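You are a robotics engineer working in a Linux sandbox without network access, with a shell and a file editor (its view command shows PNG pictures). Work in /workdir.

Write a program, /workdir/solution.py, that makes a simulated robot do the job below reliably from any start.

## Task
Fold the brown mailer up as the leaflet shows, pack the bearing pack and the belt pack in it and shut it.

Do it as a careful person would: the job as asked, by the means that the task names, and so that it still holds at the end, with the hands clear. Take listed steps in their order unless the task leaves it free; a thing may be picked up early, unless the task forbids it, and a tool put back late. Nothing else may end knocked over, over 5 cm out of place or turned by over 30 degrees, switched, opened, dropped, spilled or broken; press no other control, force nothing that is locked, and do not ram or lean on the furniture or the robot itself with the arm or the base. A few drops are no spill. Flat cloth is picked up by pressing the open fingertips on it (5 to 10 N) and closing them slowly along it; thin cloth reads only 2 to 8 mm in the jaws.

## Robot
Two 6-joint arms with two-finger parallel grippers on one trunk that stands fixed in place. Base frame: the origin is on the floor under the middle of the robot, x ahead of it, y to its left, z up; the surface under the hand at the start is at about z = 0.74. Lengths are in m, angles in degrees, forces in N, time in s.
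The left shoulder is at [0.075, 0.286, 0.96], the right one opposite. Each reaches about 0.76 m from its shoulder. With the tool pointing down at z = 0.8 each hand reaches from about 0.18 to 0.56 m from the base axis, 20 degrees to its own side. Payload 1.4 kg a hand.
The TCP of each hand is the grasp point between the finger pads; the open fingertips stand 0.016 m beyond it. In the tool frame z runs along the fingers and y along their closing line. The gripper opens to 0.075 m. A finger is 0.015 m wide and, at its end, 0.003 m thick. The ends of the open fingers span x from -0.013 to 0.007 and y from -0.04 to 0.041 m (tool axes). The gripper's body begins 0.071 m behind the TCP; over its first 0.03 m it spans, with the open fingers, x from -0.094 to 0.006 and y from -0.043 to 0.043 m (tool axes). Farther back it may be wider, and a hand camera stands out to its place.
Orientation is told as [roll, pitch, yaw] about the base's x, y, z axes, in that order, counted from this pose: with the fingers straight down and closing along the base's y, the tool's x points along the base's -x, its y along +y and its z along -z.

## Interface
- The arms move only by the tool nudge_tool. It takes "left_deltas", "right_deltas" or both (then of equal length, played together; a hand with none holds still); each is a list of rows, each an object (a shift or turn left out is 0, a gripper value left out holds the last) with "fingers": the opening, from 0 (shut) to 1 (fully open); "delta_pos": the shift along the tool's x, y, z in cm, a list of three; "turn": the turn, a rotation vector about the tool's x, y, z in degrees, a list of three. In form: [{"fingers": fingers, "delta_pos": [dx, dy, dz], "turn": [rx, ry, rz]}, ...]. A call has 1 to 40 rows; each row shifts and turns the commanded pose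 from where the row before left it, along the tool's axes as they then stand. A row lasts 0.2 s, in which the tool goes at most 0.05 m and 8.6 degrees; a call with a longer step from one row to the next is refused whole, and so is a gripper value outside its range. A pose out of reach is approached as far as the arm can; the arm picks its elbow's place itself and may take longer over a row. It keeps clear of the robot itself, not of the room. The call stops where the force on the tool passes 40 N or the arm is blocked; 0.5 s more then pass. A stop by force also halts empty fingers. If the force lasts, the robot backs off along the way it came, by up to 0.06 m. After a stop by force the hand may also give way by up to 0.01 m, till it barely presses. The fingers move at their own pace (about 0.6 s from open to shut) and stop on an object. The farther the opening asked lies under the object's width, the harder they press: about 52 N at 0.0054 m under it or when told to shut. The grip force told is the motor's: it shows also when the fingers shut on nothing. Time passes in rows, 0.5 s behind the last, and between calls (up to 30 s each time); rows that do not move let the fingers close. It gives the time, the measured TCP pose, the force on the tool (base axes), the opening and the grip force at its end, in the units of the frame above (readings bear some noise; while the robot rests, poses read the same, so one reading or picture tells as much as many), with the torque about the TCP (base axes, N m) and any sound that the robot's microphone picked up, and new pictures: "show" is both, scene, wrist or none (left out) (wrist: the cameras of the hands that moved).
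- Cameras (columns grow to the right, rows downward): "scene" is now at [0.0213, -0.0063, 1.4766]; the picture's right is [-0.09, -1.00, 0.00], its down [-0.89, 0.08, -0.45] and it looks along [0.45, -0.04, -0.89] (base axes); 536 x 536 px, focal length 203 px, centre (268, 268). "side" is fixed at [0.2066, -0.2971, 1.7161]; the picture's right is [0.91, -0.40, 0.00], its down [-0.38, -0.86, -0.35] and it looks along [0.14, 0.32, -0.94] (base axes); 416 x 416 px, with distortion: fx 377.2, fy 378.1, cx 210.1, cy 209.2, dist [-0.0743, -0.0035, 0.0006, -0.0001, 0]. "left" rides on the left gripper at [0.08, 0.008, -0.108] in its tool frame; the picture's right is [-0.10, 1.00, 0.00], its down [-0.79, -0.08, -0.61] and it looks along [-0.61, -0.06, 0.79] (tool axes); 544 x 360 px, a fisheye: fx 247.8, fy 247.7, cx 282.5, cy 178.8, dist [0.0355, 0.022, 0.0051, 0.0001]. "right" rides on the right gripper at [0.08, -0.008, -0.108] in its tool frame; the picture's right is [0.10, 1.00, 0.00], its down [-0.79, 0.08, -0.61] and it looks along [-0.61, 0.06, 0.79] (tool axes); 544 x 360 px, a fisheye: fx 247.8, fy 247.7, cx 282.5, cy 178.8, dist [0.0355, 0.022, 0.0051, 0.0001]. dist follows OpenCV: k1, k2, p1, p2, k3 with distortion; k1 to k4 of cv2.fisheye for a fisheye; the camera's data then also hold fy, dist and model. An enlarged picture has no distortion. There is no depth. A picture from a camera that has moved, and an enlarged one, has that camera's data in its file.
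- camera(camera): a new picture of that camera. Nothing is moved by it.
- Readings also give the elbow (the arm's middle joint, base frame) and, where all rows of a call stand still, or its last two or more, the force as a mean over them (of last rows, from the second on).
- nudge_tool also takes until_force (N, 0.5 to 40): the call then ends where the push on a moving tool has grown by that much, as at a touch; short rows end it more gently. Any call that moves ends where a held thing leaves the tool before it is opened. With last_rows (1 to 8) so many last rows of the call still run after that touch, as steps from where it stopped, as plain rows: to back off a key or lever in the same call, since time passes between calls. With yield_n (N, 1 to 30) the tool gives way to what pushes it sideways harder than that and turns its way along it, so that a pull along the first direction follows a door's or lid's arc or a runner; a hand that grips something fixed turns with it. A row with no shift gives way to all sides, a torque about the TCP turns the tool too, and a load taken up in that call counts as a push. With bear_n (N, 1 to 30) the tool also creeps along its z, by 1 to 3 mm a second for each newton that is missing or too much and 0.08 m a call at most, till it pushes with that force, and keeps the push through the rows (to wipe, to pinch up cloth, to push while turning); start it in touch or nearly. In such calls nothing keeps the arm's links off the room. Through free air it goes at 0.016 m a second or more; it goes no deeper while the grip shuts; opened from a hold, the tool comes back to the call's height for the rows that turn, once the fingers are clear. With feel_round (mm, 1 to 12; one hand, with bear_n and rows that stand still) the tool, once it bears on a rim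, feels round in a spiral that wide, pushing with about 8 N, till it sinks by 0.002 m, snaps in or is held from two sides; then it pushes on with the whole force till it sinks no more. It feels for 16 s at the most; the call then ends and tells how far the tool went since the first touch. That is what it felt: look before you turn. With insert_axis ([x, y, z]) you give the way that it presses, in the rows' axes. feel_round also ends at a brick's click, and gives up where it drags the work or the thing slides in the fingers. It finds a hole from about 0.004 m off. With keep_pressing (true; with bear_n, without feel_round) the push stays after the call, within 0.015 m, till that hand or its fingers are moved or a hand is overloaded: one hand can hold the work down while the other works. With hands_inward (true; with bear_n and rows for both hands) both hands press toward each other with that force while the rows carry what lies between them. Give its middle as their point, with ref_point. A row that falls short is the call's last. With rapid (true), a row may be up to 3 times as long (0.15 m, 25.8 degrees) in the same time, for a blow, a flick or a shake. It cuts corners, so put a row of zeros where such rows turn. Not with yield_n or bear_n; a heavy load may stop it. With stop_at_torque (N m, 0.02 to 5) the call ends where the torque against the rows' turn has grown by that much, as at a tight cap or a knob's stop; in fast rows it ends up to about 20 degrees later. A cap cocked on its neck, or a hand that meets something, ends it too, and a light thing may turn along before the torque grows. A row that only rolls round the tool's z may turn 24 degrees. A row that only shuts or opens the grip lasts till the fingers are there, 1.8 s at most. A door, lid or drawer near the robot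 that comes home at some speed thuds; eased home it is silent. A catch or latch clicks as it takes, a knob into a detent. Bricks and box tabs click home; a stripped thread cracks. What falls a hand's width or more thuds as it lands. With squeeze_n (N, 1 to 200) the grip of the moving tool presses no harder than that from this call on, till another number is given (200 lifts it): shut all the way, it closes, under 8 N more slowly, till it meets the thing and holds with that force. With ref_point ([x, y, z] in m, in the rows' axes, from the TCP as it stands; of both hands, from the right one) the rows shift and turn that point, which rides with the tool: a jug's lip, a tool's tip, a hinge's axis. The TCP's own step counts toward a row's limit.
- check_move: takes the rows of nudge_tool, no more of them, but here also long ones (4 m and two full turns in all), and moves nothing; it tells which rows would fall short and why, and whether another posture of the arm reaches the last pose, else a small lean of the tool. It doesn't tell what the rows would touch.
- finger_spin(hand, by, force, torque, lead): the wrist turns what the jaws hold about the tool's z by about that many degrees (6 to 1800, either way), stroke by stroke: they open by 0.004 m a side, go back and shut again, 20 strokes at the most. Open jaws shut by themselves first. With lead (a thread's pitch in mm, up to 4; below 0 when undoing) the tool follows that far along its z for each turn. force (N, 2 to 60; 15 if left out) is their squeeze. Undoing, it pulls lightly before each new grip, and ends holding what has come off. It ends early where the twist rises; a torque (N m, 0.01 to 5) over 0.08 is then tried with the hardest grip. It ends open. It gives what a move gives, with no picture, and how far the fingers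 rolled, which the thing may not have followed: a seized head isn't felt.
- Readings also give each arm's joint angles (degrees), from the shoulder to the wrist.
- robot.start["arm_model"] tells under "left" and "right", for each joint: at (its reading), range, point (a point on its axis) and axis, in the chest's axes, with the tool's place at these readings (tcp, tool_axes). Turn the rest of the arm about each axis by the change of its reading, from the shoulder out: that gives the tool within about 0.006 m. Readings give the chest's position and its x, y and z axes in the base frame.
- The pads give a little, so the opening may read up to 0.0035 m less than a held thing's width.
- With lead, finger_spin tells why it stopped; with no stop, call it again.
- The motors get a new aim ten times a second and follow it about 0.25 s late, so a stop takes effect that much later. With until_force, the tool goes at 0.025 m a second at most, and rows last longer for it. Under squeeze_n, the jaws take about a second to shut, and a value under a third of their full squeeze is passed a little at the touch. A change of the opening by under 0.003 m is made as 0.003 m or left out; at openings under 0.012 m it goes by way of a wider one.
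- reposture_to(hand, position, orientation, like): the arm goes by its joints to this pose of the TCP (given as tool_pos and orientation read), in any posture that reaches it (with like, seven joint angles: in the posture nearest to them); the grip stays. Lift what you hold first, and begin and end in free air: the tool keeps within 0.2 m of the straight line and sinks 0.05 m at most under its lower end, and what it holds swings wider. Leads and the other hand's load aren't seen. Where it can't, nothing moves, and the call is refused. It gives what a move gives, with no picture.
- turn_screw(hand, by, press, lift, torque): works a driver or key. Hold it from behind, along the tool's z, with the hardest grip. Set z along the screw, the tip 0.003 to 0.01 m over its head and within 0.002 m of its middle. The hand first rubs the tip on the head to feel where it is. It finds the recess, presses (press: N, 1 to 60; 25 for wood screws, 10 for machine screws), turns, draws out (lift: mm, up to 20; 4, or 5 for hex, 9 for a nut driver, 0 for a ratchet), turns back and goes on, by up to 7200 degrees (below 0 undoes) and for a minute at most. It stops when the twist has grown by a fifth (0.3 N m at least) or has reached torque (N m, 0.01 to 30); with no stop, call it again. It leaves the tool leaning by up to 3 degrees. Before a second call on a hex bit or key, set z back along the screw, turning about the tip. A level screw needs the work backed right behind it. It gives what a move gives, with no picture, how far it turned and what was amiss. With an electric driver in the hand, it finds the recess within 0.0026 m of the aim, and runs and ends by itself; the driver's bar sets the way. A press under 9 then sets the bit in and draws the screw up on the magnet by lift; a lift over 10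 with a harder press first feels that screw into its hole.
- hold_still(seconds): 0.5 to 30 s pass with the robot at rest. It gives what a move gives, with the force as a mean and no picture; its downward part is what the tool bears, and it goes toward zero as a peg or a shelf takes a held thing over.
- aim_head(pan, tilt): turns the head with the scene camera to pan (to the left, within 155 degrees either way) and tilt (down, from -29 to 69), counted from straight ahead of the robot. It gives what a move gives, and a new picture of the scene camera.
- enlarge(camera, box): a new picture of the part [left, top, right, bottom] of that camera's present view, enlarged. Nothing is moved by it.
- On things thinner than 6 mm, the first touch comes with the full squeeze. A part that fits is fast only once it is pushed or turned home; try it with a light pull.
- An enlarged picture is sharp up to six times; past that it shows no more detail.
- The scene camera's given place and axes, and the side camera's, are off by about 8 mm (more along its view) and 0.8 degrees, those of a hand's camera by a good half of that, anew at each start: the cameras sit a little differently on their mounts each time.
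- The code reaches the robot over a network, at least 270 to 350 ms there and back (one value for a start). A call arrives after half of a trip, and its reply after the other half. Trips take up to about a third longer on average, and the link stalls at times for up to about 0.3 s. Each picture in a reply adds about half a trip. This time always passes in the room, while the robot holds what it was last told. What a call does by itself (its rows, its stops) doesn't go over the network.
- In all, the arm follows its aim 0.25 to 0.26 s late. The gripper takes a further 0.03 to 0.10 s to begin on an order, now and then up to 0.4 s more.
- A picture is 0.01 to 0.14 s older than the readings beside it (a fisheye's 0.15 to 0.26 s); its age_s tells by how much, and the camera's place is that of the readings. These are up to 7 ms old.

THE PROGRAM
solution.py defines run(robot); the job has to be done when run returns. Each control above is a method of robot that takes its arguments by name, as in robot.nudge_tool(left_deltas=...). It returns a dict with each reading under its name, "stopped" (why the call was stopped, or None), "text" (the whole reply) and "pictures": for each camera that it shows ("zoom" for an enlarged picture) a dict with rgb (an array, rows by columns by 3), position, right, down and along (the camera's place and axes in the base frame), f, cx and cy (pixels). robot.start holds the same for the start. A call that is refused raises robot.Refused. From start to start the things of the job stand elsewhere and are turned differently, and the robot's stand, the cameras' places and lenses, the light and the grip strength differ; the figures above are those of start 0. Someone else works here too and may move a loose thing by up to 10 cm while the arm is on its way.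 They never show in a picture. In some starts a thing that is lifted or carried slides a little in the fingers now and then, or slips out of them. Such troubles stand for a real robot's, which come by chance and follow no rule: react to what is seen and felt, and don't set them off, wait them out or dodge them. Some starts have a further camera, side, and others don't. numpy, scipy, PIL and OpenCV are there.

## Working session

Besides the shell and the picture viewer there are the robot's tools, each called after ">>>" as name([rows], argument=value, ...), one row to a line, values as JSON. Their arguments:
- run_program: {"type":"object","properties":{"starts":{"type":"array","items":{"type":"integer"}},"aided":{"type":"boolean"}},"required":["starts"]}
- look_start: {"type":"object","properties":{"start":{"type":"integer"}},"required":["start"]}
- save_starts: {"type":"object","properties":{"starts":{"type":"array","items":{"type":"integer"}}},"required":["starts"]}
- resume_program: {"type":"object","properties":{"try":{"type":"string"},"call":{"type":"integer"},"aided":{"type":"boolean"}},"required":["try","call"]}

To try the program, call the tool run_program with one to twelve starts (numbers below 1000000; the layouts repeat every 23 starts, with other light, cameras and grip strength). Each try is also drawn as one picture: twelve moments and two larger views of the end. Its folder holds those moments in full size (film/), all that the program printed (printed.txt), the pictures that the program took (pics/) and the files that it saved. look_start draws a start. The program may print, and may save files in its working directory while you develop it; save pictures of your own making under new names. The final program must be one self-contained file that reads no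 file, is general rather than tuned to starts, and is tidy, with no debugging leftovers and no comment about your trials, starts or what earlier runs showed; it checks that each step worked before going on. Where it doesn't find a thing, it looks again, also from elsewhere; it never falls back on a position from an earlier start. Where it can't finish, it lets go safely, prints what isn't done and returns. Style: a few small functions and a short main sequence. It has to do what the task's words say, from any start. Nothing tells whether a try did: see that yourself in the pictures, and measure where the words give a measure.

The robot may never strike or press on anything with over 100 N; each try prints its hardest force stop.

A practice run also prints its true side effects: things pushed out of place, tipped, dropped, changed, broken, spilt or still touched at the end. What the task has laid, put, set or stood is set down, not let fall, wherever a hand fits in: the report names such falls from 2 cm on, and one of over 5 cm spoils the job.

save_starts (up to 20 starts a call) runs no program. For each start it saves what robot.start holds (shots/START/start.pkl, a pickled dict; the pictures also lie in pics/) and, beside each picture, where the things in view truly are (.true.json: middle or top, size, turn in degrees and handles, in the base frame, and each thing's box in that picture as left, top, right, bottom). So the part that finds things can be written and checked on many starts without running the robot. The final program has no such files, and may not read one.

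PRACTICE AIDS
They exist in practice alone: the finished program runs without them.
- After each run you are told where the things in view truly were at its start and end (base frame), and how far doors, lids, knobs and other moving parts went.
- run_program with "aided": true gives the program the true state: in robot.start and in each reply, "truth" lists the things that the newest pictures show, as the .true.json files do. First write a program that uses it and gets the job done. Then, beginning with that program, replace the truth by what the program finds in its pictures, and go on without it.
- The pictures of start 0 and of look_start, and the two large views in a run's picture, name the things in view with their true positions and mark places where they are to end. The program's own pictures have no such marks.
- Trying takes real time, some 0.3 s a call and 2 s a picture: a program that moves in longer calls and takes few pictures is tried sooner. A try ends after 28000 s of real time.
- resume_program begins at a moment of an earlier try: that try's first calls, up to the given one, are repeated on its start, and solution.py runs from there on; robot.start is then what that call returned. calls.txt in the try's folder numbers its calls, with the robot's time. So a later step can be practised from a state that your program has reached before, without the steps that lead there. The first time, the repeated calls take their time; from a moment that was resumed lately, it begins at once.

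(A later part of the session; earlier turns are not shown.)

```bash
cd /workdir; cat src/80_jobs.py; cat src/60_fold.py
```

```text
# ---------------------------------------------------------------- the job

def fold(cell, jobs):
    """Does the first of the jobs, and tells whether its creases stand as they should."""
    job, method = jobs[0], bring_within_reach(cell, jobs)
    method.work(Hand(cell, method.side), Hand(cell, -method.side))
    cell.box = cell.box.changed(folds={name: angle for name, angle in job.folds.items() if not cell.box.is_settled(name)})
    cell.track(*job.folds)
    return all(cell.box.folds[name] >= least for name, least in job.least.items())


def shut(cell, jobs):
    if fold(cell, jobs) and is_lid_down(cell):
        return True
    cell.box = cell.box.changed(folds={'lid': 52, 'tuck': RESTING['tuck']})
    cell.track('lid')
    return False


Job = namedtuple('Job', 'name methods folds least do', defaults=({}, {}, fold))


def either_hand(work, sequels=()):
    return [Method(work, side, sequels) for side in SIDES]


JOBS = [
    Job('make room', [], do=make_room),
    Job('look closely', [], do=look_closely),
    Job('crease the lid', either_hand(crease_lid), {'lid': 9}, {'lid': 5}),
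    Job('raise the back wall', either_hand(raise_back_wall), {'back': 22}, {'back': 10}),
    Job('lift the front wall', either_hand(lift_front_wall), {'front': 35}, {'front': 20}),
    Job('fold the front wall up', either_hand(fold_front_wall), {'front': 80, **{('front ear', side): -25 for side in SIDES}}, {'front': 68}),
    Job('fold the back wall up', either_hand(fold_back_wall), {'back': 85, 'lid': 4}, {'back': 68}),
    *[Job('fold two ears in', [Method(fold_ears, side)], {('front ear', side): 85, ('back ear', side): 85},
          {('front ear', side): 68, ('back ear', side): 68}) for side in SIDES],
    *[job for side in SIDES for job in (
        Job('lift a side flap', [Method(lift_side_flap, side)], {('outer', side): 30}, {('outer', side): 16}),
        Job('roll a side wall in', [Method(roll_side_wall, side, [Method(roll_curled_flap, side)])], {('outer', side): 50, ('rim', side): 50, ('inner', side): 60},
            {('inner', side): LATCHED['inner']}))],
    *[Job(name, either_hand(reach_berths), do=stow) for name in PACKS],
    Job('fold the tuck flap', either_hand(fold_tuck), {'tuck': 50}, {'tuck': RESTING['tuck']}),
    Job('fold the wings', either_hand(fold_wings, either_hand(shut_lid)), {'lid': 24}, {('wing', side): RESTING['wing'] for side in SIDES}),
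    Job('shut the lid', either_hand(shut_lid), {'lid': 90}, do=shut),
]


def persist(cell, jobs):
    """Does the first of the jobs, anew if need be."""
    job = jobs[0]
    for attempt in range(4):
        try:
            if job.do(cell, jobs):
                return
            print(f'{job.name}: the result is not as it should be')
        except Failed as trouble:
            print(f'{job.name}: {trouble}')
            cell.withdraw()
            cell.track(*job.folds)
    raise Failed('it did not work in four attempts')


def run(robot):
    cell, jobs = Cell(robot), list(JOBS)
    try:
        get_ready(cell)
        while jobs:
            persist(cell, jobs)
            jobs.pop(0)
        print('The mailer is folded, packed and shut.')
    except (Failed, robot.Refused) as trouble:
        cell.withdraw()
        print(f'Stopped: {trouble}.  Not done: {"; ".join(job.name for job in jobs)}.')
# ---------------------------------------------------------------- folding

HOLD = 15


def swung(hinge, outward, radius, angle, offset=0):
    """A point of a panel that lay along `outward` from its hinge and has risen by the angle, `offset` off its inner face."""
    return hinge + radius * (cos(angle) * outward + sin(angle) * Z) + offset * (cos(angle) * Z - sin(angle) * outward)


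def with_pad(point, axes, outward, force=NO_FORCE, grip=OPEN):
    """The way that puts the pad of the open hand's outer finger at a point."""
    return Way(point - grip / 2 * axes[:, 1] * np.sign(axes[:, 1] @ outward), axes, force, grip)


def lift_edge(hand, hinge, outward, radius, axes, top):
    """Catches a flat panel's edge on a finger pad and leads it up along its arc.  The pad keeps pressing toward the hinge."""
    def on_edge(angle, push, lift):
        return with_pad(swung(hinge, outward, radius, angle), axes, outward, swung(0, outward, -push, angle, lift), 40)

    hand.press(with_pad(hinge + (radius + 9) * outward, axes, outward, grip=40).tip, axes, 3, 40)
    hand.move(*[on_edge(0, push, lift) for push, lift in ((1.5, -3), (3, -3), (4.5, -3), (5, -2), (5, -1), (5, 0))],
              *[on_edge(angle, 5, min(0.9, angle / 14)) for angle in np.r_[1:14:2, 15:top + 1:3]],
              on_edge(0.8 * top, 0, 0), on_edge(0.6 * top, 0, 0), on_edge(0.5 * top, -1, 0))


def crease_lid(hand, holder):
    """Bends the lid up a little by the tuck flap's edge, so that a finger fits under it."""
    holder.press(vec(0, 88, 5), tool(90, 28, -26), HOLD, SHUT)
    lift_edge(hand, vec(10, 110.5, 1.5), Y, 154, tool(90, 18, 8), 42)
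    hand.leave(45)
    holder.leave()


def under_tuck(angle, out=0):
    return with_pad(swung(vec(50 + out, 52.5, 1.5), Y, 186, angle), spin(max(angle - 20, 0) / 2 * X) @ tool(0, 20, 65), X)


def raise_back_wall(hand, holder):
    holder.press(vec(0, 10, 5), tool(90, 35), HOLD, 60)
    hand.fly(under_tuck(12, 70))
    hand.move(under_tuck(2.5, 50), under_tuck(2.5))
    hand.move(*[under_tuck(angle) for angle in (*range(8, 87, 6), *range(80, 31, -6))], under_tuck(32, 70))
    hand.park()
    holder.leave()


BEFORE_FRONT_WALL = [Way(vec(20, -124, height), tool(90, 35, -22), grip=SHUT) for height in (90, 14)]


def behind_front_wall(angle, force=0, radius=44):
    return Way(swung(vec(20, -52.5, 1.5), -Y, radius, angle, np.interp(angle, (20, 60), (-8, -4))),
               tool(90, 35, np.interp(angle, (25, 90), (-42, -34))), swung(0, -Y, 0, angle, force), SHUT)


def lift_front_wall(hand, holder):
    """Rocks the blank onto its half raised back wall, gets a finger under the front wall and bends it up."""
    def straddling(rock, force):
        return Way(vec(25, 52.5, 3) + spin(rock * X) @ vec(0, -12, 7), spin((10 + rock) * X) @ tool(90, 25), -force * Z, OPEN)

    hand.fly(*BEFORE_FRONT_WALL)
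    holder.press(*straddling(0, 0)[:2], 2, OPEN)
    holder.move(straddling(-22, 2))
    hand.move(behind_front_wall(22, 0, 39), behind_front_wall(26, 2, 39), pace=15)
    holder.move(straddling(0, 4), straddling(5, 8), straddling(5, HOLD))
    hand.move(*[behind_front_wall(angle, 3.8, 39) for angle in range(28, 79, 5)],
              *[behind_front_wall(angle) for angle in (65, 55, 45, 35, 25)], *BEFORE_FRONT_WALL[::-1])
    hand.park()
    holder.leave()


def fold_front_wall(hand, holder):
    start, over = np.clip(hand.fold('front') - 10, 25, 70), 162
    holder.press(vec(-14, 30, 5), tool(90, 35), HOLD, SHUT)
    hand.fly(*BEFORE_FRONT_WALL)
    hand.move(behind_front_wall(start),
              *[behind_front_wall(angle, np.interp(angle, (start, start + 20, 135, over), (0, 3, 4.5, 11))) for angle in np.linspace(start, over, 22)])
    hand.move(*[behind_front_wall(angle) for angle in np.linspace(over, 70, 7)])
    hand.leave()
    holder.leave(110)


def behind_lid(angle, out=0, force=0):
    """The shut fingers behind the lid, sliding down onto the back wall as that comes over."""
    reach, gap = np.interp(angle, (80, 120, 131), (172, 100, 38)), np.interp(angle, (30, 100), (16, 5))
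    crease = swung(vec(55 + out, 52.5, 1.5), Y, min(reach, 58), angle)
    return Way(swung(crease, Y, max(reach - 58, 0), angle + 18 * (reach > 58), -gap),
               tool(0, np.interp(angle, (10, 60, 120), (30, 15, 5)), np.interp(angle, (130, 150), (45, 22))),
               swung(0, Y, -min(force / 3, 0.4 + force / 5) * (angle > 80), angle, force), SHUT)


def behind_back_wall(angle, out=0):
    return Way(swung(vec(55 + out, 52.5, 1.5 + out / 3), Y, 42, angle, -6),
               tool(0, np.interp(angle, (100, 140), (-9, 5)) + out / 6, np.interp(angle, (130, 150), (45, 22))), grip=SHUT)


def fold_back_wall(hand, holder):
    """The fingers weave on their way down the lid, so that their friction does not buckle it."""
    def pushing_at(angle, out=0):
        return behind_lid(angle, out, np.interp(angle, (20, 50, 80, 120, 132, 158), (0, 0.9, 1, 2.2, 4, 20)))

    holder.press(vec(165, 0, 5), tool(90, 38), HOLD, 60)
    hand.fly(behind_lid(10, 110))
    hand.move(*map(pushing_at, range(10, 81, 7)))
    hand.move(*[pushing_at(angle, (12, -4)[i % 2]) for i, angle in enumerate((87, 94, 101, 108, 114, 120, 123, 126, 129))], pace=10)
    hand.move(*map(pushing_at, range(132, 145, 3)))
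    with suppress(Failed):      # the wall may block the arm at the very end
        hand.move(*map(pushing_at, (147, 151, 155, 159, 159, 159)))
    hand.move(*[behind_back_wall(angle) for angle in np.linspace(158, 55, 14)], behind_back_wall(55, 110))
    hand.park()
    holder.leave()
```

```bash
cd /workdir; cat src/20_arm.py; grep -n reposture runs/101_start135/calls.txt | cut -c1-120 | tail -20; grep -n reposture runs/101_start130/calls.txt | cut -c1-120 | tail -20; cat dev/anypic.py
```

```text
# ---------------------------------------------------------------- the arms

LIMITS = vec([-148, 173], [-88, 118], [2, 175], [-88, 88], [2, 178], [-118, 118])
UPPER_ARM, FOREARM, FOREARM_BEND, WRIST, HAND, HAND_OFFSET, TIP = 264, 252.3, 13.76, 74, 182.3, 44, 16
MOTOR_GIVE = np.degrees(0.001 / vec(60, 60, 50, 10, 10, 10))    # degrees per N mm; this shows in the readings
WRIST_GIVE = vec(0, 0, 0, 0.0012, 0.0012, 0.0012)               # degrees per N mm; this does not
FRICTION_LAG = vec(0.28, 0.3, 0.28, 0.7, 0.75, 0.75)            # by which an unloaded joint trails its command
LOAD_FRICTION = 0.12
WEIGHTS = vec(0, 26, 20, 9.8, 9.8, 9.8)                         # what each joint carries, reckoned at the hand
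BACKLASH = 0.1
TRUNK_CORNER = vec(140, 440, 855)
POINTING_DOWN = np.diag([-1.0, 1.0, -1.0])
NO_FORCE = np.zeros(3)
Way = namedtuple('Way', 'tip tool force grip', defaults=(NO_FORCE, None))


def tool(sail=0, back=0, out=0):
    """The right hand's axes in the box frame.  The fingers' slanted edge (the sail) first points along Y;
    the hand then leans back toward -Y and out toward X, and the whole is turned about Z by `sail`."""
    return spin(sail * Z) @ spin(out * Y) @ spin(back * X) @ spin(90 * Z) @ POINTING_DOWN


class Arm:
    """Kinematics of one arm, with its errors of build, and the pose that it was last told."""

    def __init__(self, side):
        self.side, self.name = side, 'right' if side == RIGHT else 'left'
        self.shoulder = vec(60, -300 * side, 960)
        self.errors = np.zeros((6, 3))      # six joint zeros, base shift and turn, camera shift and turn
        self.friction, self.going, self.turning_point = FRICTION_LAG.copy(), np.zeros(6), np.zeros(6)
        self.most_lead = 148                # a command that is too far ahead of the hand is taken for a blocked arm
        self.as_read = self.joints = self.opening = self.command = self.aim = None

    def forward(self, q):
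        """The fingertips' nominal place, the tool's axes, and the joints' torques for a force at a point.  Takes arrays too."""
        swing, lift, elbow, bend, yaw, roll = np.moveaxis(q, -1, 0)[..., None]
        out, across = cos(swing) * X + self.side * sin(swing) * Y, cos(swing) * Y - self.side * sin(swing) * X
        upper_arm, forearm, along, ahead = (sin(angle) * out + cos(angle) * Z for angle in (
            lift, lift + elbow - FOREARM_BEND, lift + elbow + bend, lift + elbow + bend + 90))
        joints = np.cumsum([self.shoulder + 0 * out, 20 * out, UPPER_ARM * upper_arm, FOREARM * forearm, WRIST * along, 0 * out], 0)
        yaw, roll = self.side * (yaw - 90), self.side * roll
        unrolled, tool_z = cos(yaw) * across + sin(yaw) * along, cos(yaw) * along - sin(yaw) * across
        tool_x, tool_y = cos(roll) * ahead + sin(roll) * unrolled, cos(roll) * unrolled - sin(roll) * ahead
        joint_axes = np.array([self.side * Z + 0 * out, across, across, across, self.side * ahead, self.side * tool_z])
        return (joints[-1] + HAND * tool_z + HAND_OFFSET * tool_x, np.stack([tool_x, tool_y, tool_z], -1),
                lambda force, point: np.moveaxis(dot(np.cross(joint_axes, point - joints), force), 0, -1))

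    def inverse(self, tip, axes):
        """The joint angles for a pose, or for an array of poses."""
        tool_x, tool_y, tool_z = np.moveaxis(axes, -1, 0)
        wrist = tip - HAND * tool_z - HAND_OFFSET * tool_x - self.shoulder
        out = unit(wrist * (1, 1, 0))
        pitch = bearing(tool_z[..., 2], dot(tool_z, out)) % 360
        yaw = np.degrees(np.arcsin(np.clip(dot(tool_z, np.cross(Z, out)), -1, 1)))
        unrolled = cos(pitch)[..., None] * out - sin(pitch)[..., None] * Z
        roll = bearing(dot(unrolled, tool_x), -dot(unrolled, tool_y))
        r, z = dot(wrist, out) - 20 - WRIST * sin(pitch), wrist[..., 2] - WRIST * cos(pitch)
        elbow = np.degrees(np.arccos(np.clip((r * r + z * z - UPPER_ARM ** 2 - FOREARM ** 2) / (2 * UPPER_ARM * FOREARM), -1, 1)))
        lift = bearing(z, r) - bearing(UPPER_ARM + FOREARM * cos(elbow), FOREARM * sin(elbow))
        elbow += FOREARM_BEND
        return np.stack([self.side * bearing(out[..., 0], out[..., 1]), lift, elbow, pitch - lift - elbow,
                         90 - self.side * yaw, self.side * roll], -1)

    def torques(self, q, force=NO_FORCE):
        """The joints' torques from the arm's weight, and for a push of the fingertips."""
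        tip, axes, torques = self.forward(q)
        return WEIGHTS * torques(-Z, tip - axes @ vec(35, 0, 140)), torques(force, tip)

    def give(self, q, force):
        """By how much the soft joints give under a push of the fingertips."""
        return (MOTOR_GIVE + WRIST_GIVE) * self.torques(q, force)[1]

    def sag(self, q):
        return WRIST_GIVE * self.torques(q)[0]

    def lag(self, q, force=NO_FORCE):
        weight, push = self.torques(q, force)
        return self.friction + LOAD_FRICTION * MOTOR_GIVE * abs(weight - push)

    def pose(self, q=None, errors=None):
        """Where the fingertips and the tool truly are at these joint readings."""
        q, errors = self.joints if q is None else q, self.errors if errors is None else errors
        tip, axes, _ = self.forward(q + errors[:2].ravel() + self.sag(q))
        tilt = spin(errors[3])
        return self.shoulder + errors[2] + tilt @ (tip - self.shoulder), tilt @ axes

    def solve(self, way):
        tilt = spin(-self.errors[3])
        q = self.inverse(self.shoulder + tilt @ (way.tip - self.shoulder - self.errors[2]), tilt @ way.tool)
        return q - self.errors[:2].ravel() - self.sag(q)

    def outline(self, way, q):
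        """Outermost points of the hand, its camera and the wrist."""
        width = 37 + (self.opening if way.grip is None else way.grip) / 2
        points = [way.tip + way.tool @ vec(*point) for point in (
            (0, 0, 0), (-81, width, -86), (-81, -width, -86), (6, width, -86), (6, -width, -86), (100, 0, -128), (-HAND_OFFSET, 0, -HAND))]
        pitch = q[..., 1:4].sum(-1, keepdims=True)
        return np.array(points + [points[-1] - WRIST * (sin(pitch) * unit((points[-1] - self.shoulder) * (1, 1, 0)) + cos(pitch) * Z)])

    def from_trunk(self, tip, axes, grip):
        """How far the hand keeps from the trunk, as the robot reckons it."""
        width = 12 + (self.opening if grip is None else grip) / 2
        balls = vec([101, 0, -146, 24], [-86, width, -79, 41], [-86, -width, -79, 41], [-20, 17, -69, 73], [-20, -17, -69, 73],
                    [-47, 0, -137, 58], [-HAND_OFFSET, 0, -HAND, 52])
        beyond = abs(tip[..., None] + axes @ balls[:, :3].T) - TRUNK_CORNER[:, None]
        return np.min(np.linalg.norm(np.maximum(beyond, 0), axis=-2) - balls[:, 3], -1)

    def margin(self, way):
        """What the arm has to spare at a pose: degrees to a joint's limit, or steps of 3 mm to its full stretch or the trunk."""
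        q = self.inverse(way.tip, way.tool)
        told = self.forward(q + self.give(q, way.force)) if np.any(way.force) else way
        stretch = (UPPER_ARM + FOREARM) * (cos(6) - cos((q[..., 2] - FOREARM_BEND) / 2))
        return np.min([np.minimum(q - LIMITS[:, 0], LIMITS[:, 1] - q).min(-1), stretch / 3, self.from_trunk(*told[:2], way.grip) / 3], 0)

    def read(self, reading):
        axes = Rotation.from_euler('xyz', reading[self.name + '_orientation'], degrees=True).as_matrix() @ POINTING_DOWN
        self.as_read = 1000 * vec(*reading[self.name + '_tool_pos']) + TIP * axes[:, 2], axes
        self.joints = self.inverse(*self.as_read) - BACKLASH * self.going
        self.opening = 1000 * reading[self.name + '_opening']

    def steps(self, ways, pace):
        """The poses, one for each row, on straight lines through the ways."""
        steps, last = [], self.aim
        for way in ways:
            turn, swing = spin_of(last.tool.T @ way.tool), abs(self.inverse(*way[:2]) - self.inverse(*last[:2]))[:5].max()
            count = int(np.ceil(max(max(np.linalg.norm(way.tip - last.tip), 4.5 * swing) / pace, np.linalg.norm(turn) / 7,
                                    np.linalg.norm(way.force - last.force) / 4, 1)))
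            steps += [Way(last.tip + (way.tip - last.tip) * share, last.tool @ spin(turn * share),
                          last.force + (way.force - last.force) * share, way.grip)
                      for share in np.arange(1, count + 1) / count]
            last = way
        return steps

    def glide(self, way):
        """The poses, one for each row, on a straight line in joint space."""
        start, end = self.solve(self.aim), self.solve(way)
        poses = [self.pose(start + (end - start) * share) for share in np.linspace(0, 1, 9)]
        count = 1 + int(8 * max(max(np.linalg.norm(b[0] - a[0]) / 44, np.linalg.norm(spin_of(a[1].T @ b[1])) / 7.8)
                                for a, b in zip(poses, poses[1:])))
        return [Way(*self.pose(start + (end - start) * i / count), grip=way.grip) for i in range(1, count)] + [way]

    def rows(self, steps):
        """Rows for the steps, each with the state after it.  The command leads each joint by its friction
        and by what the soft joint gives under the step's force."""
        rows, (point, axes), going, turning_point = [], self.command, self.going, self.turning_point
        for step in steps:
            q = self.solve(step)
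            moving = (abs(q - turning_point) > 0.3) | ((q - turning_point) * going > 0)
            going, turning_point = np.where(moving, np.sign(q - turning_point), going), np.where(moving, q, turning_point)
            give = self.give(q, step.force)
            lead = np.linalg.norm(self.forward(q + give)[0] - self.forward(q)[0])
            told = q + going * self.lag(q, step.force) + give / max(1, lead / self.most_lead)
            tip, new_axes, _ = self.forward(np.clip(told, LIMITS[:, 0] + 1, LIMITS[:, 1] - 1))
            shift, turn = (tip - TIP * new_axes[:, 2] - point) @ axes, spin_of(axes.T @ new_axes)
            share = 1 / max(1, np.linalg.norm(shift) / 49, np.linalg.norm(turn) / 8.5)
            point, axes = point + axes @ shift * share, axes @ spin(turn * share)
            row = {'delta_pos': list(shift * share / 10), 'turn': list(turn * share)}
            rows.append((row if step.grip is None else {**row, 'fingers': step.grip / 75}, ((point, axes), step, going, turning_point)))
        return rows

    def learn_lag(self, travel):
        """After a move through free air, notes how far the joints that moved have stayed behind."""
        point, axes = self.command
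        behind = self.inverse(point + TIP * axes[:, 2], axes) - self.joints
        self.friction += 0.3 * np.clip(behind * self.going - self.lag(self.joints), -0.5, 0.5) * (travel * self.going > 1.5)


1:1 1.4 s reposture_to
2:2 2.8 s reposture_to
152:152 392.4 s reposture_to
153:153 393.4 s reposture_to
366:366 1009.4 s reposture_to
367:367 1011.0 s reposture_to
372:372 1025.3 s reposture_to
373:373 1026.3 s reposture_to
378:378 1041.0 s reposture_to
379:379 1042.0 s reposture_to
384:384 1056.8 s reposture_to
385:385 1057.9 s reposture_to
387:387 1059.9 s reposture_to
388:388 1060.9 s reposture_to
1:1 1.3 s reposture_to
2:2 2.8 s reposture_to
52:52 100.9 s reposture_to
53:53 102.5 s reposture_to
135:135 296.1 s reposture_to
136:136 297.7 s reposture_to
506:506 1386.2 s reposture_to
507:507 1387.7 s reposture_to
521:521 1426.1 s reposture_to
522:522 1427.6 s reposture_to
539:539 1477.9 s reposture_to
540:540 1479.5 s reposture_to
547:547 1497.3 s reposture_to
548:548 1498.8 s reposture_to
550:550 1500.6 s reposture_to
551:551 1501.7 s reposture_to
"""python3 dev/anypic.py RUN a-b,c [cols w]: all pictures by call number -> /tmp/a.png"""
import sys,glob,numpy as np
from PIL import Image,ImageDraw
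def bycall(run):
    d=glob.glob(f'/workdir/runs/{run}*')[0]
    calls=[int(l.split()[0]) for l in open(d+'/calls.txt') if l.split()[-1] in('enlarge','camera','aim_head')]
    pics=sorted(glob.glob(d+'/pics/*.png'),key=lambda f:int(f.split('/')[-1].split('_')[0]))
    return dict(zip(calls[::-1],pics[::-1]))
if __name__=='__main__':
    m=bycall(sys.argv[1]); items=[]
    for part in sys.argv[2].split(','):
        a,_,b=part.partition('-'); items+=sorted((n,f) for n,f in m.items() if int(a)<=n<=int(b or a))
    cols,w=int(sys.argv[3]),int(sys.argv[4])
    W=Image.new('RGB',(cols*w,w*-(-len(items)//cols)))
    for k,(n,f) in enumerate(items):
        i=Image.open(f).convert('RGB'); i=i.resize((w,int(i.height*w/i.width)),Image.LANCZOS)
        ImageDraw.Draw(i).text((3,3),str(n),fill=(255,255,0)); W.paste(i,((k%cols)*w,k//cols*w))
    W.save('/tmp/a.png'); print([(n,f.split('/')[-1]) for n,f in items])
```

```bash
cd /workdir; cat src/40_cell.py; sed -n 1,200p src/10_base.py
```

```text
# ---------------------------------------------------------------- the robot

OPEN, SHUT = 75, 0


class Cell:
    """The robot, and what is known of the table and the mailer."""

    def __init__(self, robot):
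        self.robot, self.reading = robot, robot.start
        self.arms = {side: Arm(side) for side in SIDES}
        self.head, self.head_errors = View(robot.start['pictures']['scene']), np.zeros((2, 3))
        self.box = self.table = None
        self.sightings, self.sounds, self.packs = [], [], {}
        self.note(robot.start)
        self.take_as_told(self.arms.values())
        self.parked_swing = {RIGHT: min(0, self.arms[RIGHT].joints[0]), LEFT: 0}

    def note(self, reading):
        self.reading = reading
        self.sounds += re.findall('heard: (.*)', reading['text'])
        for arm in self.arms.values():
            arm.read(reading)

    def take_as_told(self, arms):
        """Takes the measured poses for the commanded ones, as the robot does after a stop."""
        for arm in arms:
            tip, axes = arm.as_read
            arm.command = tip - TIP * axes[:, 2], axes

    def play(self, steps, settle=1, **options):
        """Runs the steps of one or both arms.  A call ends early if card gives way in the fingers, or if friction
        keeps a hand a few degrees off its command; the rest then follows."""
        done, count = 0, max(map(len, steps.values())) + settle
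        while done < count:
            plans = {self.arms[side]: self.arms[side].rows((part + part[-1:] * count)[done:min(count, done + 40)]) for side, part in steps.items()}
            self.note(self.robot.nudge_tool(**{arm.name + '_deltas': [row for row, _ in plan] for arm, plan in plans.items()}, **options))
            stopped, text = self.reading['stopped'] or '', self.reading['text']
            paused = re.search(r'row (\d+).*(left the tool|short by 0\.0 m and \d\.)', stopped or text)
            if not paused and (stopped or 'short' in text):
                self.take_as_told(self.arms.values() if stopped else plans)
                for arm in plans:
                    arm.aim = Way(*arm.pose())
                    arm.most_lead *= 0.9 if 'blocked' in stopped else 1
                raise Failed(f'a move was cut short: {stopped or "out of reach"}')
            ran = int(paused[1]) if paused else min(40, count - done)
            for arm, plan in plans.items():
                arm.command, arm.aim, arm.going, arm.turning_point = plan[ran - 1][1]
            if stopped:
                self.take_as_told(self.arms.values())
                steps = {side: steps.get(side, [arm.aim]) for side, arm in self.arms.items()}
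            done += ran

    def check_reach(self, side, ways):
        if min(self.arms[side].margin(way) for way in ways) < 0:
            raise Failed(f'the {self.arms[side].name} hand cannot reach its work')

    def move(self, side, *ways, pace=25, braced=False, **options):
        """Moves a hand along straight lines.  If braced, the other hand pushes back as hard as this one pushes."""
        self.check_reach(side, ways)
        steps = {side: self.arms[side].steps(ways, pace)}
        if braced:
            steps[-side] = [self.arms[-side].aim._replace(force=step.force * (-1, -1, 0)) for step in steps[side]]
        self.play(steps, **options)

    def fly(self, goals):
        """Moves hands through free air, each by its ways in turn."""
        steps, starts = {}, {}
        for side, ways in goals.items():
            self.check_reach(side, ways)
            arm, steps[side] = copy.copy(self.arms[side]), []
            for way in ways:
                steps[side] += arm.glide(way)
                arm.aim = way
            starts[side] = arm.solve(steps[side][-3:][0]) if len(steps[side]) > 2 else arm.joints
        self.play(steps, settle=2)
        for side, start in starts.items():
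            self.arms[side].learn_lag(self.arms[side].joints - start)

    def parking(self, side):
        """Ahead of the shoulder, or as far to the right as the arm stood at first, where the table reaches round to that side."""
        swing = spin(self.parked_swing[side] * Z)
        return Way(self.arms[side].shoulder + swing @ vec(165, 0, -30), swing @ POINTING_DOWN)

    def park(self, *sides):
        self.fly({side: [self.parking(side)._replace(grip=SHUT)] for side in sides})

    def repose(self, side):
        """Sends a hand to its parking pose by its joints, which also makes its command known."""
        arm, way = self.arms[side], self.parking(side)
        like = list(arm.solve(way))
        self.note(self.robot.reposture_to(hand=arm.name, position=list((way.tip + TIP * Z) / 1000),
                                          orientation=[0, 0, float(self.parked_swing[side])], like=like[:2] + [0] + like[2:]))
        arm.command, arm.aim = (way.tip + TIP * Z, way.tool), Way(*arm.pose())
        arm.going, arm.turning_point = np.zeros(6), arm.joints

    def withdraw(self):
        """Sets down a pack that is held, lets go, draws both hands back along their fingers and parks them, wherever they were stopped."""
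        def as_far_as_it_goes(side, *ways, **options):
            self.arms[side].aim = Way(*self.arms[side].pose())
            with suppress(Failed):
                self.play({side: self.arms[side].steps(ways, 25)}, **options)

        for side, arm in self.arms.items():
            tip, axes = arm.pose()
            if self.box and arm.opening > 30 and self.reading[arm.name + '_grasp_force'] > 8:
                as_far_as_it_goes(side, Way(vec(*tip[:2], self.box.origin[2]), axes), until_force=15)
                tip, axes = arm.pose()
            if np.linalg.norm(tip - self.parking(side).tip) > 60:
                letting_go = Way(tip, axes, grip=min(arm.opening + 40, OPEN) if arm.opening > 1 else SHUT)
                as_far_as_it_goes(side, *[Way(tip, axes)] * 3, *[letting_go] * 3, Way(tip - 140 * axes[:, 2], axes))
        for side in SIDES:
            self.repose(side)

    def look(self, point, radius):
        """An enlarged picture from the head, of a ball round the point."""
        self.head.correct(self.head_errors)
        centre, half = self.head.project(point), radius * self.head.lens['f'] / ((point - self.head.eye) @ self.head.axes[:, 2])
        corners = np.clip(np.r_[centre - half, centre + half], 0, 2 * self.head.lens['cx'])
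        return View(self.robot.enlarge(camera='scene', box=[int(c) for c in corners])['pictures']['zoom']).correct(self.head_errors)

    def overview(self):
        return View(self.robot.camera(camera='scene')['pictures']['scene']).correct(self.head_errors)

    def track(self, *creases, alone=False):
        """Looks where the mailer is now and how far the named creases are folded; searches for it if it was moved."""
        for attempt in range(3):
            guess = search_mailer(self.overview(), self.box, 60)[1] if attempt else self.box
            found = fit_mailer(self.look(guess.point((0, 30, 20)), 260), guess, creases, alone and not attempt)
            if found:
                self.box = found
                return
        raise Failed('the mailer is not where, or not folded as, it should be')

    def look_from_hand(self, side):
        arm = self.arms[side]
        return View(self.robot.camera(camera=arm.name)['pictures'][arm.name], arm).correct(arm.errors)


def placed(frame, side, way):
    """A way given in a box's frame for the right hand, in the base frame; mirrored if it is for the left."""
    mirror = frame.axes * (side, 1, 1)
    return Way(frame.origin + mirror @ way.tip, mirror @ way.tool * (1, side, 1), mirror @ way.force, way.grip)


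class Rehearsal:
    """Stands in for a hand and only notes the ways that it is sent."""

    def __init__(self, side, frame):
        self.side, self.frame, self.ways = side, frame, []

    def note(self, ways):
        for way in ways:
            self.ways.append(way._replace(grip=self.ways[-1].grip) if way.grip is None and self.ways else way)

    def fly(self, *ways):
        self.note(ways)

    def move(self, *ways, **manner):
        self.note(ways)

    def park(self):
        pass

    def look(self, *kinds):
        pass

    def check_grip(self, layers):
        pass

    def heard(self, sound):
        return False

    def crease(self, kind):
        return kind if kind in PANELS else (kind, self.side)

    def fold(self, kind):
        return self.frame.folds.get(self.crease(kind), 0)

    def assume(self, folds):
        """Notes how some creases on this hand's side must stand now."""
        self.frame.folds.update({self.crease(kind): angle for kind, angle in folds.items()})

    def press(self, point, axes, force, grip):
        """Comes down on a point and presses on it."""
        self.fly(Way(point + 40 * Z, axes, grip=grip))
        self.move(Way(point + 10 * Z, axes), Way(point, axes), Way(point, axes), Way(point, axes, -force * Z), pace=12)

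    def pinch(self, *ways):
        self.move(*ways, ways[-1]._replace(grip=SHUT))
        self.check_grip(1)

    def back_off(self, distance=70):
        tip, axes, *_ = self.ways[-1]
        self.move(Way(tip, axes), Way(tip - distance * axes[:, 2], axes))

    def leave(self, distance=70):
        self.back_off(distance)
        self.park()


class Hand(Rehearsal):
    """A hand at work.  Its ways are written as for the right hand, in the mailer's frame or another."""

    def __init__(self, cell, side, frame=None):
        super().__init__(side, frame or cell.box)
        self.cell, self.arm, self.sounds_before = cell, cell.arms[side], len(cell.sounds)

    def placed(self, ways):
        self.note(ways)
        return [placed(self.frame, self.side, way) for way in ways]

    def fly(self, *ways):
        self.cell.fly({self.side: self.placed(ways)})

    def move(self, *ways, **manner):
        self.cell.move(self.side, *self.placed(ways), **manner)

    def check_grip(self, layers):
        if not 2.1 * layers - 1.3 < self.arm.opening < layers * CARD + 1.5 * layers ** 2:
            raise Failed(f'the {self.arm.name} hand does not hold the card as it should')

    def park(self):
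        self.cell.park(self.side)

    def look(self, *kinds):
        """Sets the frame anew where the mailer is seen now.  The named creases on this hand's side may have changed."""
        self.cell.track(*map(self.crease, kinds), alone=True)
        self.frame = self.cell.box

    def assume(self, folds):
        super().assume(folds)
        self.cell.box.folds.update({self.crease(kind): angle for kind, angle in folds.items()})

    def heard(self, sound):
        """Whether a sound was heard since this hand began its work."""
        return any(sound in text for text in self.cell.sounds[self.sounds_before:])


"""Folds the brown mailer as its leaflet shows, packs the two packs and shuts the lid.

Lengths are in mm, angles in degrees, forces in N.  The box frame has its origin on the table under the
middle of the box's floor, X to the box's right, Y toward its lid and Z up.  A side is +1 (right) or -1 (left).
"""
import copy
import re
from collections import namedtuple
from contextlib import suppress

import cv2
import numpy as np
from scipy.ndimage import map_coordinates
from scipy.optimize import least_squares
from scipy.spatial.transform import Rotation

X, Y, Z = np.eye(3)
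RIGHT, LEFT = 1, -1
SIDES = (RIGHT, LEFT)


class Failed(Exception):
    """A step that could not be done."""


def vec(*values):
    return np.array(values, float)


def unit(v):
    return v / np.maximum(np.linalg.norm(v, axis=-1, keepdims=True), 1e-9)


def dot(a, b):
    return (a * b).sum(-1)


def spin(rotation_vector):
    return cv2.Rodrigues(np.radians(np.asarray(rotation_vector, float)))[0]


def spin_of(matrix):
    return Rotation.from_matrix(matrix).as_rotvec(degrees=True)


def sin(angle):
    return np.sin(np.radians(angle))


def cos(angle):
    return np.cos(np.radians(angle))


def bearing(x, y):
    return np.degrees(np.arctan2(y, x))


def wrap(angle):
    return (angle + 180) % 360 - 180


# ---------------------------------------------------------------- the mailer

CARD = 3.0
Panel = namedtuple('Panel', 'parent hinge axis outline')


def blank_panels():
    """The die line.  A panel is named by its kind, and by its side too if it comes in a pair."""
    def whole(half):
        return np.array(half + [(-x, y) for x, y in half[::-1]], float)

    def strip(x0, y0, x1, y1):
        return [(x0, -y0), (x1, -y1), (x1, y1), (x0, y0)]

    ear = [(85, 54.5), (129.5, 55), (133.4, 58.5), (133, 90.6), (110, 106.5), (85, 107.5)]
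    wing = [(77, 113), (82, 113), (89, 116), (103, 126), (115.5, 140), (125.8, 156), (125.7, 188.5), (77, 205.7)]
    inner = [(153.1, 49.5), (208, 46.5), (208, 37), (210.6, 35.5), (210.6, 18.5), (208, 17)]
    panels = {
        'floor': Panel(None, 52.5 * Y, -X, whole([(88.2, -52.5), (88.2, 52.5)])),
        'front': Panel('floor', -52.5 * Y, -X, whole([(85, -52.5), (85, -110), (10.5, -110), (7.5, -102.5), (1, -99.5)])),
        'back': Panel('floor', 52.5 * Y, X, whole([(85, 52.5), (85, 110.5)])),
        'lid': Panel('back', 110.5 * Y, X, whole([(77, 110.5), (77, 212.2)])),
        'tuck': Panel('lid', 212.2 * Y, X, whole([(72.5, 212.2), (72.5, 243), (70, 253), (62, 262), (52, 264.5)]))}
    for side in SIDES:
        for kind, parent, hinge, outline in (
                ('front ear', 'front', 85, [(x, -y) for x, y in ear]),
                ('back ear', 'back', 85, ear),
                ('wing', 'lid', 77, wing),
                ('outer', 'floor', 88.2, strip(88.2, 53.5, 146.3, 53.5)),
                ('rim', ('outer', side), 146.3, strip(146.3, 49.5, 153.1, 49.5)),
                ('inner', ('rim', side), 153.1, inner + [(x, -y) for x, y in inner[::-1]])):
            panels[kind, side] = Panel(parent, side * hinge * X, -side * Y, np.array(outline) * (side, 1.0))
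    return panels


def border(outline, spacing=4):
    """Points along an outline and the outward normal at each."""
    turning = np.sign(cv2.contourArea(outline.astype('float32'), True))
    points, normals = [], []
    for a, b in zip(outline, np.roll(outline, -1, 0)):
        count = int(np.linalg.norm(b - a) / spacing)
        points += [[*(a + (b - a) * (i + 0.5) / count), 0] for i in range(count)]
        normals += [turning * unit(vec(b[1] - a[1], a[0] - b[0], 0))] * count
    return np.array(points), np.array(normals)


def stencil(outline):
    mask = np.zeros((1200, 1200), 'uint8')
    return cv2.fillPoly(mask, [np.round(outline * 2 + 600).astype('int32')], 1).astype(bool)


def within(name, points):
    """Which points of the die line's plane lie on a panel."""
    u, v = np.clip(points[:, :2] * 2 + 600.5, 0, 1199).astype(int).T
    return STENCILS[name][v, u]


PANELS = blank_panels()
CREASES = list(PANELS)[1:]              # the floor's fold is how far the mailer has rocked onto its back wall
BORDERS = {name: border(panel.outline) for name, panel in PANELS.items()}
STENCILS = {name: stencil(panel.outline) for name, panel in PANELS.items()}
IS_CUT = np.concatenate([~np.any([within(other, points + 0.9 * normals) for other in PANELS if other != name], 0)
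                         for name, (points, normals) in BORDERS.items()])
LATCHED = {'front': 90, 'back': 90, 'front ear': 90, 'back ear': 90, 'outer': 90, 'rim': 81, 'inner': 99}
STEEPEST = {'front': 95, 'back': 95}    # these walls spring back from any more
RESTING = {'wing': 103, 'tuck': 55}     # where the lid's flaps stay once they are folded
MIDDLE = vec(0, 45, 0)                  # the flat blank's centre of mass


class Box:
    """Where the mailer lies, the direction of its Y, and how far each crease is folded."""

    def __init__(self, origin, heading, folds=None):
        self.origin, self.heading, self.folds = np.array(origin, float), heading, dict(folds or {})
        self.axes = spin((heading - 90) * Z)

    def point(self, local):
        return self.origin + np.asarray(local) @ self.axes.T

    def local(self, point):
        return (np.asarray(point) - self.origin) @ self.axes

    def changed(self, shift=(0, 0, 0), folds=None):
        """A copy, shifted by x, y and a turn, with some folds replaced."""
        return Box(self.origin + (*shift[:2], 0), self.heading + shift[2], {**self.folds, **(folds or {})})

    def is_settled(self, name):
        """Whether a crease's angle is known for good: it is held by a side wall's tabs, or is that of a folded flap of the lid."""
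        kind, sides = (name, SIDES) if isinstance(name, str) else (name[0], name[1:])
        if kind in RESTING:
            return self.folds.get(name) == RESTING[kind]
        return kind in LATCHED and any(self.folds.get(('inner', side)) == LATCHED['inner'] for side in sides)

    def frames(self):
        """For each panel, the map from the die line to its mid-plane in the base frame."""
        frames = {None: (self.axes, self.origin + CARD / 2 * Z)}
        for name, panel in PANELS.items():
            axes, origin = frames[panel.parent]
            fold = spin(panel.axis * self.folds.get(name, 0))
            frames[name] = axes @ fold, origin + axes @ (panel.hinge - fold @ panel.hinge)
        del frames[None]
        return frames

    def edges(self):
        """Points on all panels' borders, their outward normals and their panels' normals."""
        parts = [(BORDERS[name][0] @ axes.T + origin, BORDERS[name][1] @ axes.T, np.tile(axes[:, 2], (len(BORDERS[name][0]), 1)))
                 for name, (axes, origin) in self.frames().items()]
        return [np.vstack(part) for part in zip(*parts)]

    def middle(self):
        """About where the centre of mass lies, in the box frame."""
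        return MIDDLE * (1 + 2 * cos(self.folds.get('back', 0))) / 3

    def first_hit(self, eye, points):
        """At what share of the way from the eye to each point the card is met (inf for never)."""
        nearest = np.full(len(points), np.inf)
        for name, (axes, origin) in self.frames().items():
            start, rays = (eye - origin) @ axes, (points - eye) @ axes
            share = -start[2] / (rays[:, 2] + 1e-9)
            nearest = np.where(within(name, start + rays * share[:, None]) & (share > 0), np.minimum(nearest, share), nearest)
        return nearest
```

```bash
cd /workdir; sed -n 345,388p runs/101_start135/calls.txt | cut -c1-100 | tr '\n' ';'; echo; sed -n 485,551p runs/101_start130/calls.txt | cut -c1-100| tr '\n' ';'; echo; python3 dev/anypic.py 101_start135 345-388 3 420; cp /tmp/a.png /tmp/a135.png; python3 dev/anypic.py 101_start130 485-551 4 380; ls runs/101_start135 runs/101_start135/film
```

```text
345 931.8 s nudge_tool;346 932.1 s enlarge;347 936.5 s nudge_tool;348 939.3 s nudge_tool;349 948.2 s nudge_tool;350 951.2 s nudge_tool;351 952.9 s nudge_tool;352 955.1 s nudge_tool;353 959.5 s nudge_tool;354 965.6 s nudge_tool;355 967.0 s nudge_tool;356 970.7 s nudge_tool;357 972.1 s nudge_tool;358 974.7 s nudge_tool;359 983.6 s nudge_tool;360 986.2 s nudge_tool;361 988.6 s nudge_tool;362 992.9 s nudge_tool;363 998.4 s nudge_tool;364 1002.9 s nudge_tool;365 1007.7 s nudge_tool;366 1009.4 s reposture_to;367 1011.0 s reposture_to;368 1011.3 s enlarge;369 1016.3 s nudge_tool;370 1019.1 s nudge_tool;371 1023.5 s nudge_tool;372 1025.3 s reposture_to;373 1026.3 s reposture_to;374 1026.6 s enlarge;375 1031.6 s nudge_tool;376 1034.9 s nudge_tool;377 1039.3 s nudge_tool;378 1041.0 s reposture_to;379 1042.0 s reposture_to;380 1042.3 s enlarge;381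 1047.4 s nudge_tool;382 1051.0 s nudge_tool;383 1055.2 s nudge_tool;384 1056.8 s reposture_to;385 1057.9 s reposture_to;386 1058.2 s enlarge;387 1059.9 s reposture_to;388 1060.9 s reposture_to;
485 1308.7 s nudge_tool;486 1310.1 s nudge_tool;487 1310.5 s enlarge;488 1315.1 s nudge_tool;489 1317.7 s nudge_tool;490 1326.6 s nudge_tool;491 1330.2 s nudge_tool;492 1333.4 s nudge_tool;493 1338.1 s nudge_tool;494 1343.2 s nudge_tool;495 1344.6 s nudge_tool;496 1348.2 s nudge_tool;497 1349.7 s nudge_tool;498 1352.7 s nudge_tool;499 1361.5 s nudge_tool;500 1364.0 s nudge_tool;501 1366.2 s nudge_tool;502 1370.2 s nudge_tool;503 1375.5 s nudge_tool;504 1380.4 s nudge_tool;505 1384.4 s nudge_tool;506 1386.2 s reposture_to;507 1387.7 s reposture_to;508 1388.0 s enlarge;509 1395.9 s nudge_tool;510 1398.9 s nudge_tool;511 1400.1 s nudge_tool;512 1403.8 s nudge_tool;513 1406.7 s nudge_tool;514 1410.5 s nudge_tool;515 1410.9 s enlarge;516 1415.5 s nudge_tool;517 1418.7 s nudge_tool;518 1420.1 s nudge_tool;519 1420.5 s enlarge;520 1425.0 s nudge_tool;521 1426.1 s reposture_to;522 1427.6 s reposture_to;523 1427.9 s enlarge;524 1435.7 s nudge_tool;525 1438.7 s nudge_tool;526 1439.9 s nudge_tool;527 1443.6 s nudge_tool;528 1446.4 s nudge_tool;529 1450.3 s nudge_tool;530 1450.6 s enlarge;531 1455.2 s nudge_tool;532 1458.4 s nudge_tool;533 1459.8 s nudge_tool;534 1460.2 s enlarge;535 1464.7 s nudge_tool;536 1467.4 s nudge_tool;537 1471.7 s nudge_tool;538 1475.8 s nudge_tool;539 1477.9 s reposture_to;540 1479.5 s reposture_to;541 1479.8 s enlarge;542 1487.0 s nudge_tool;543 1490.3 s nudge_tool;544 1491.7 s nudge_tool;545 1492.0 s enlarge;546 1496.2 s nudge_tool;547 1497.3 s reposture_to;548 1498.8 s reposture_to;549 1499.1 s enlarge;550 1500.6 s reposture_to;551 1501.7 s reposture_to;
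[(346, '398_zoom.png'), (368, '422_zoom.png'), (374, '428_zoom.png'), (380, '434_zoom.png'), (386, '441_zoom.png')]
[(487, '545_zoom.png'), (508, '568_zoom.png'), (515, '575_zoom.png'), (519, '579_zoom.png'), (523, '583_zoom.png'), (530, '590_zoom.png'), (534, '594_zoom.png'), (541, '602_zoom.png'), (545, '606_zoom.png'), (549, '610_zoom.png')]
runs/101_start135:
calls.txt
film
film.png
pics
printed.txt
solution.py

runs/101_start135/film:
00_0s.png
01_37s.png
02_71s.png
03_119s.png
04_172s.png
05_247s.png
06_355s.png
07_501s.png
08_656s.png
09_812s.png
10_951s.png
11_1061s.png
```

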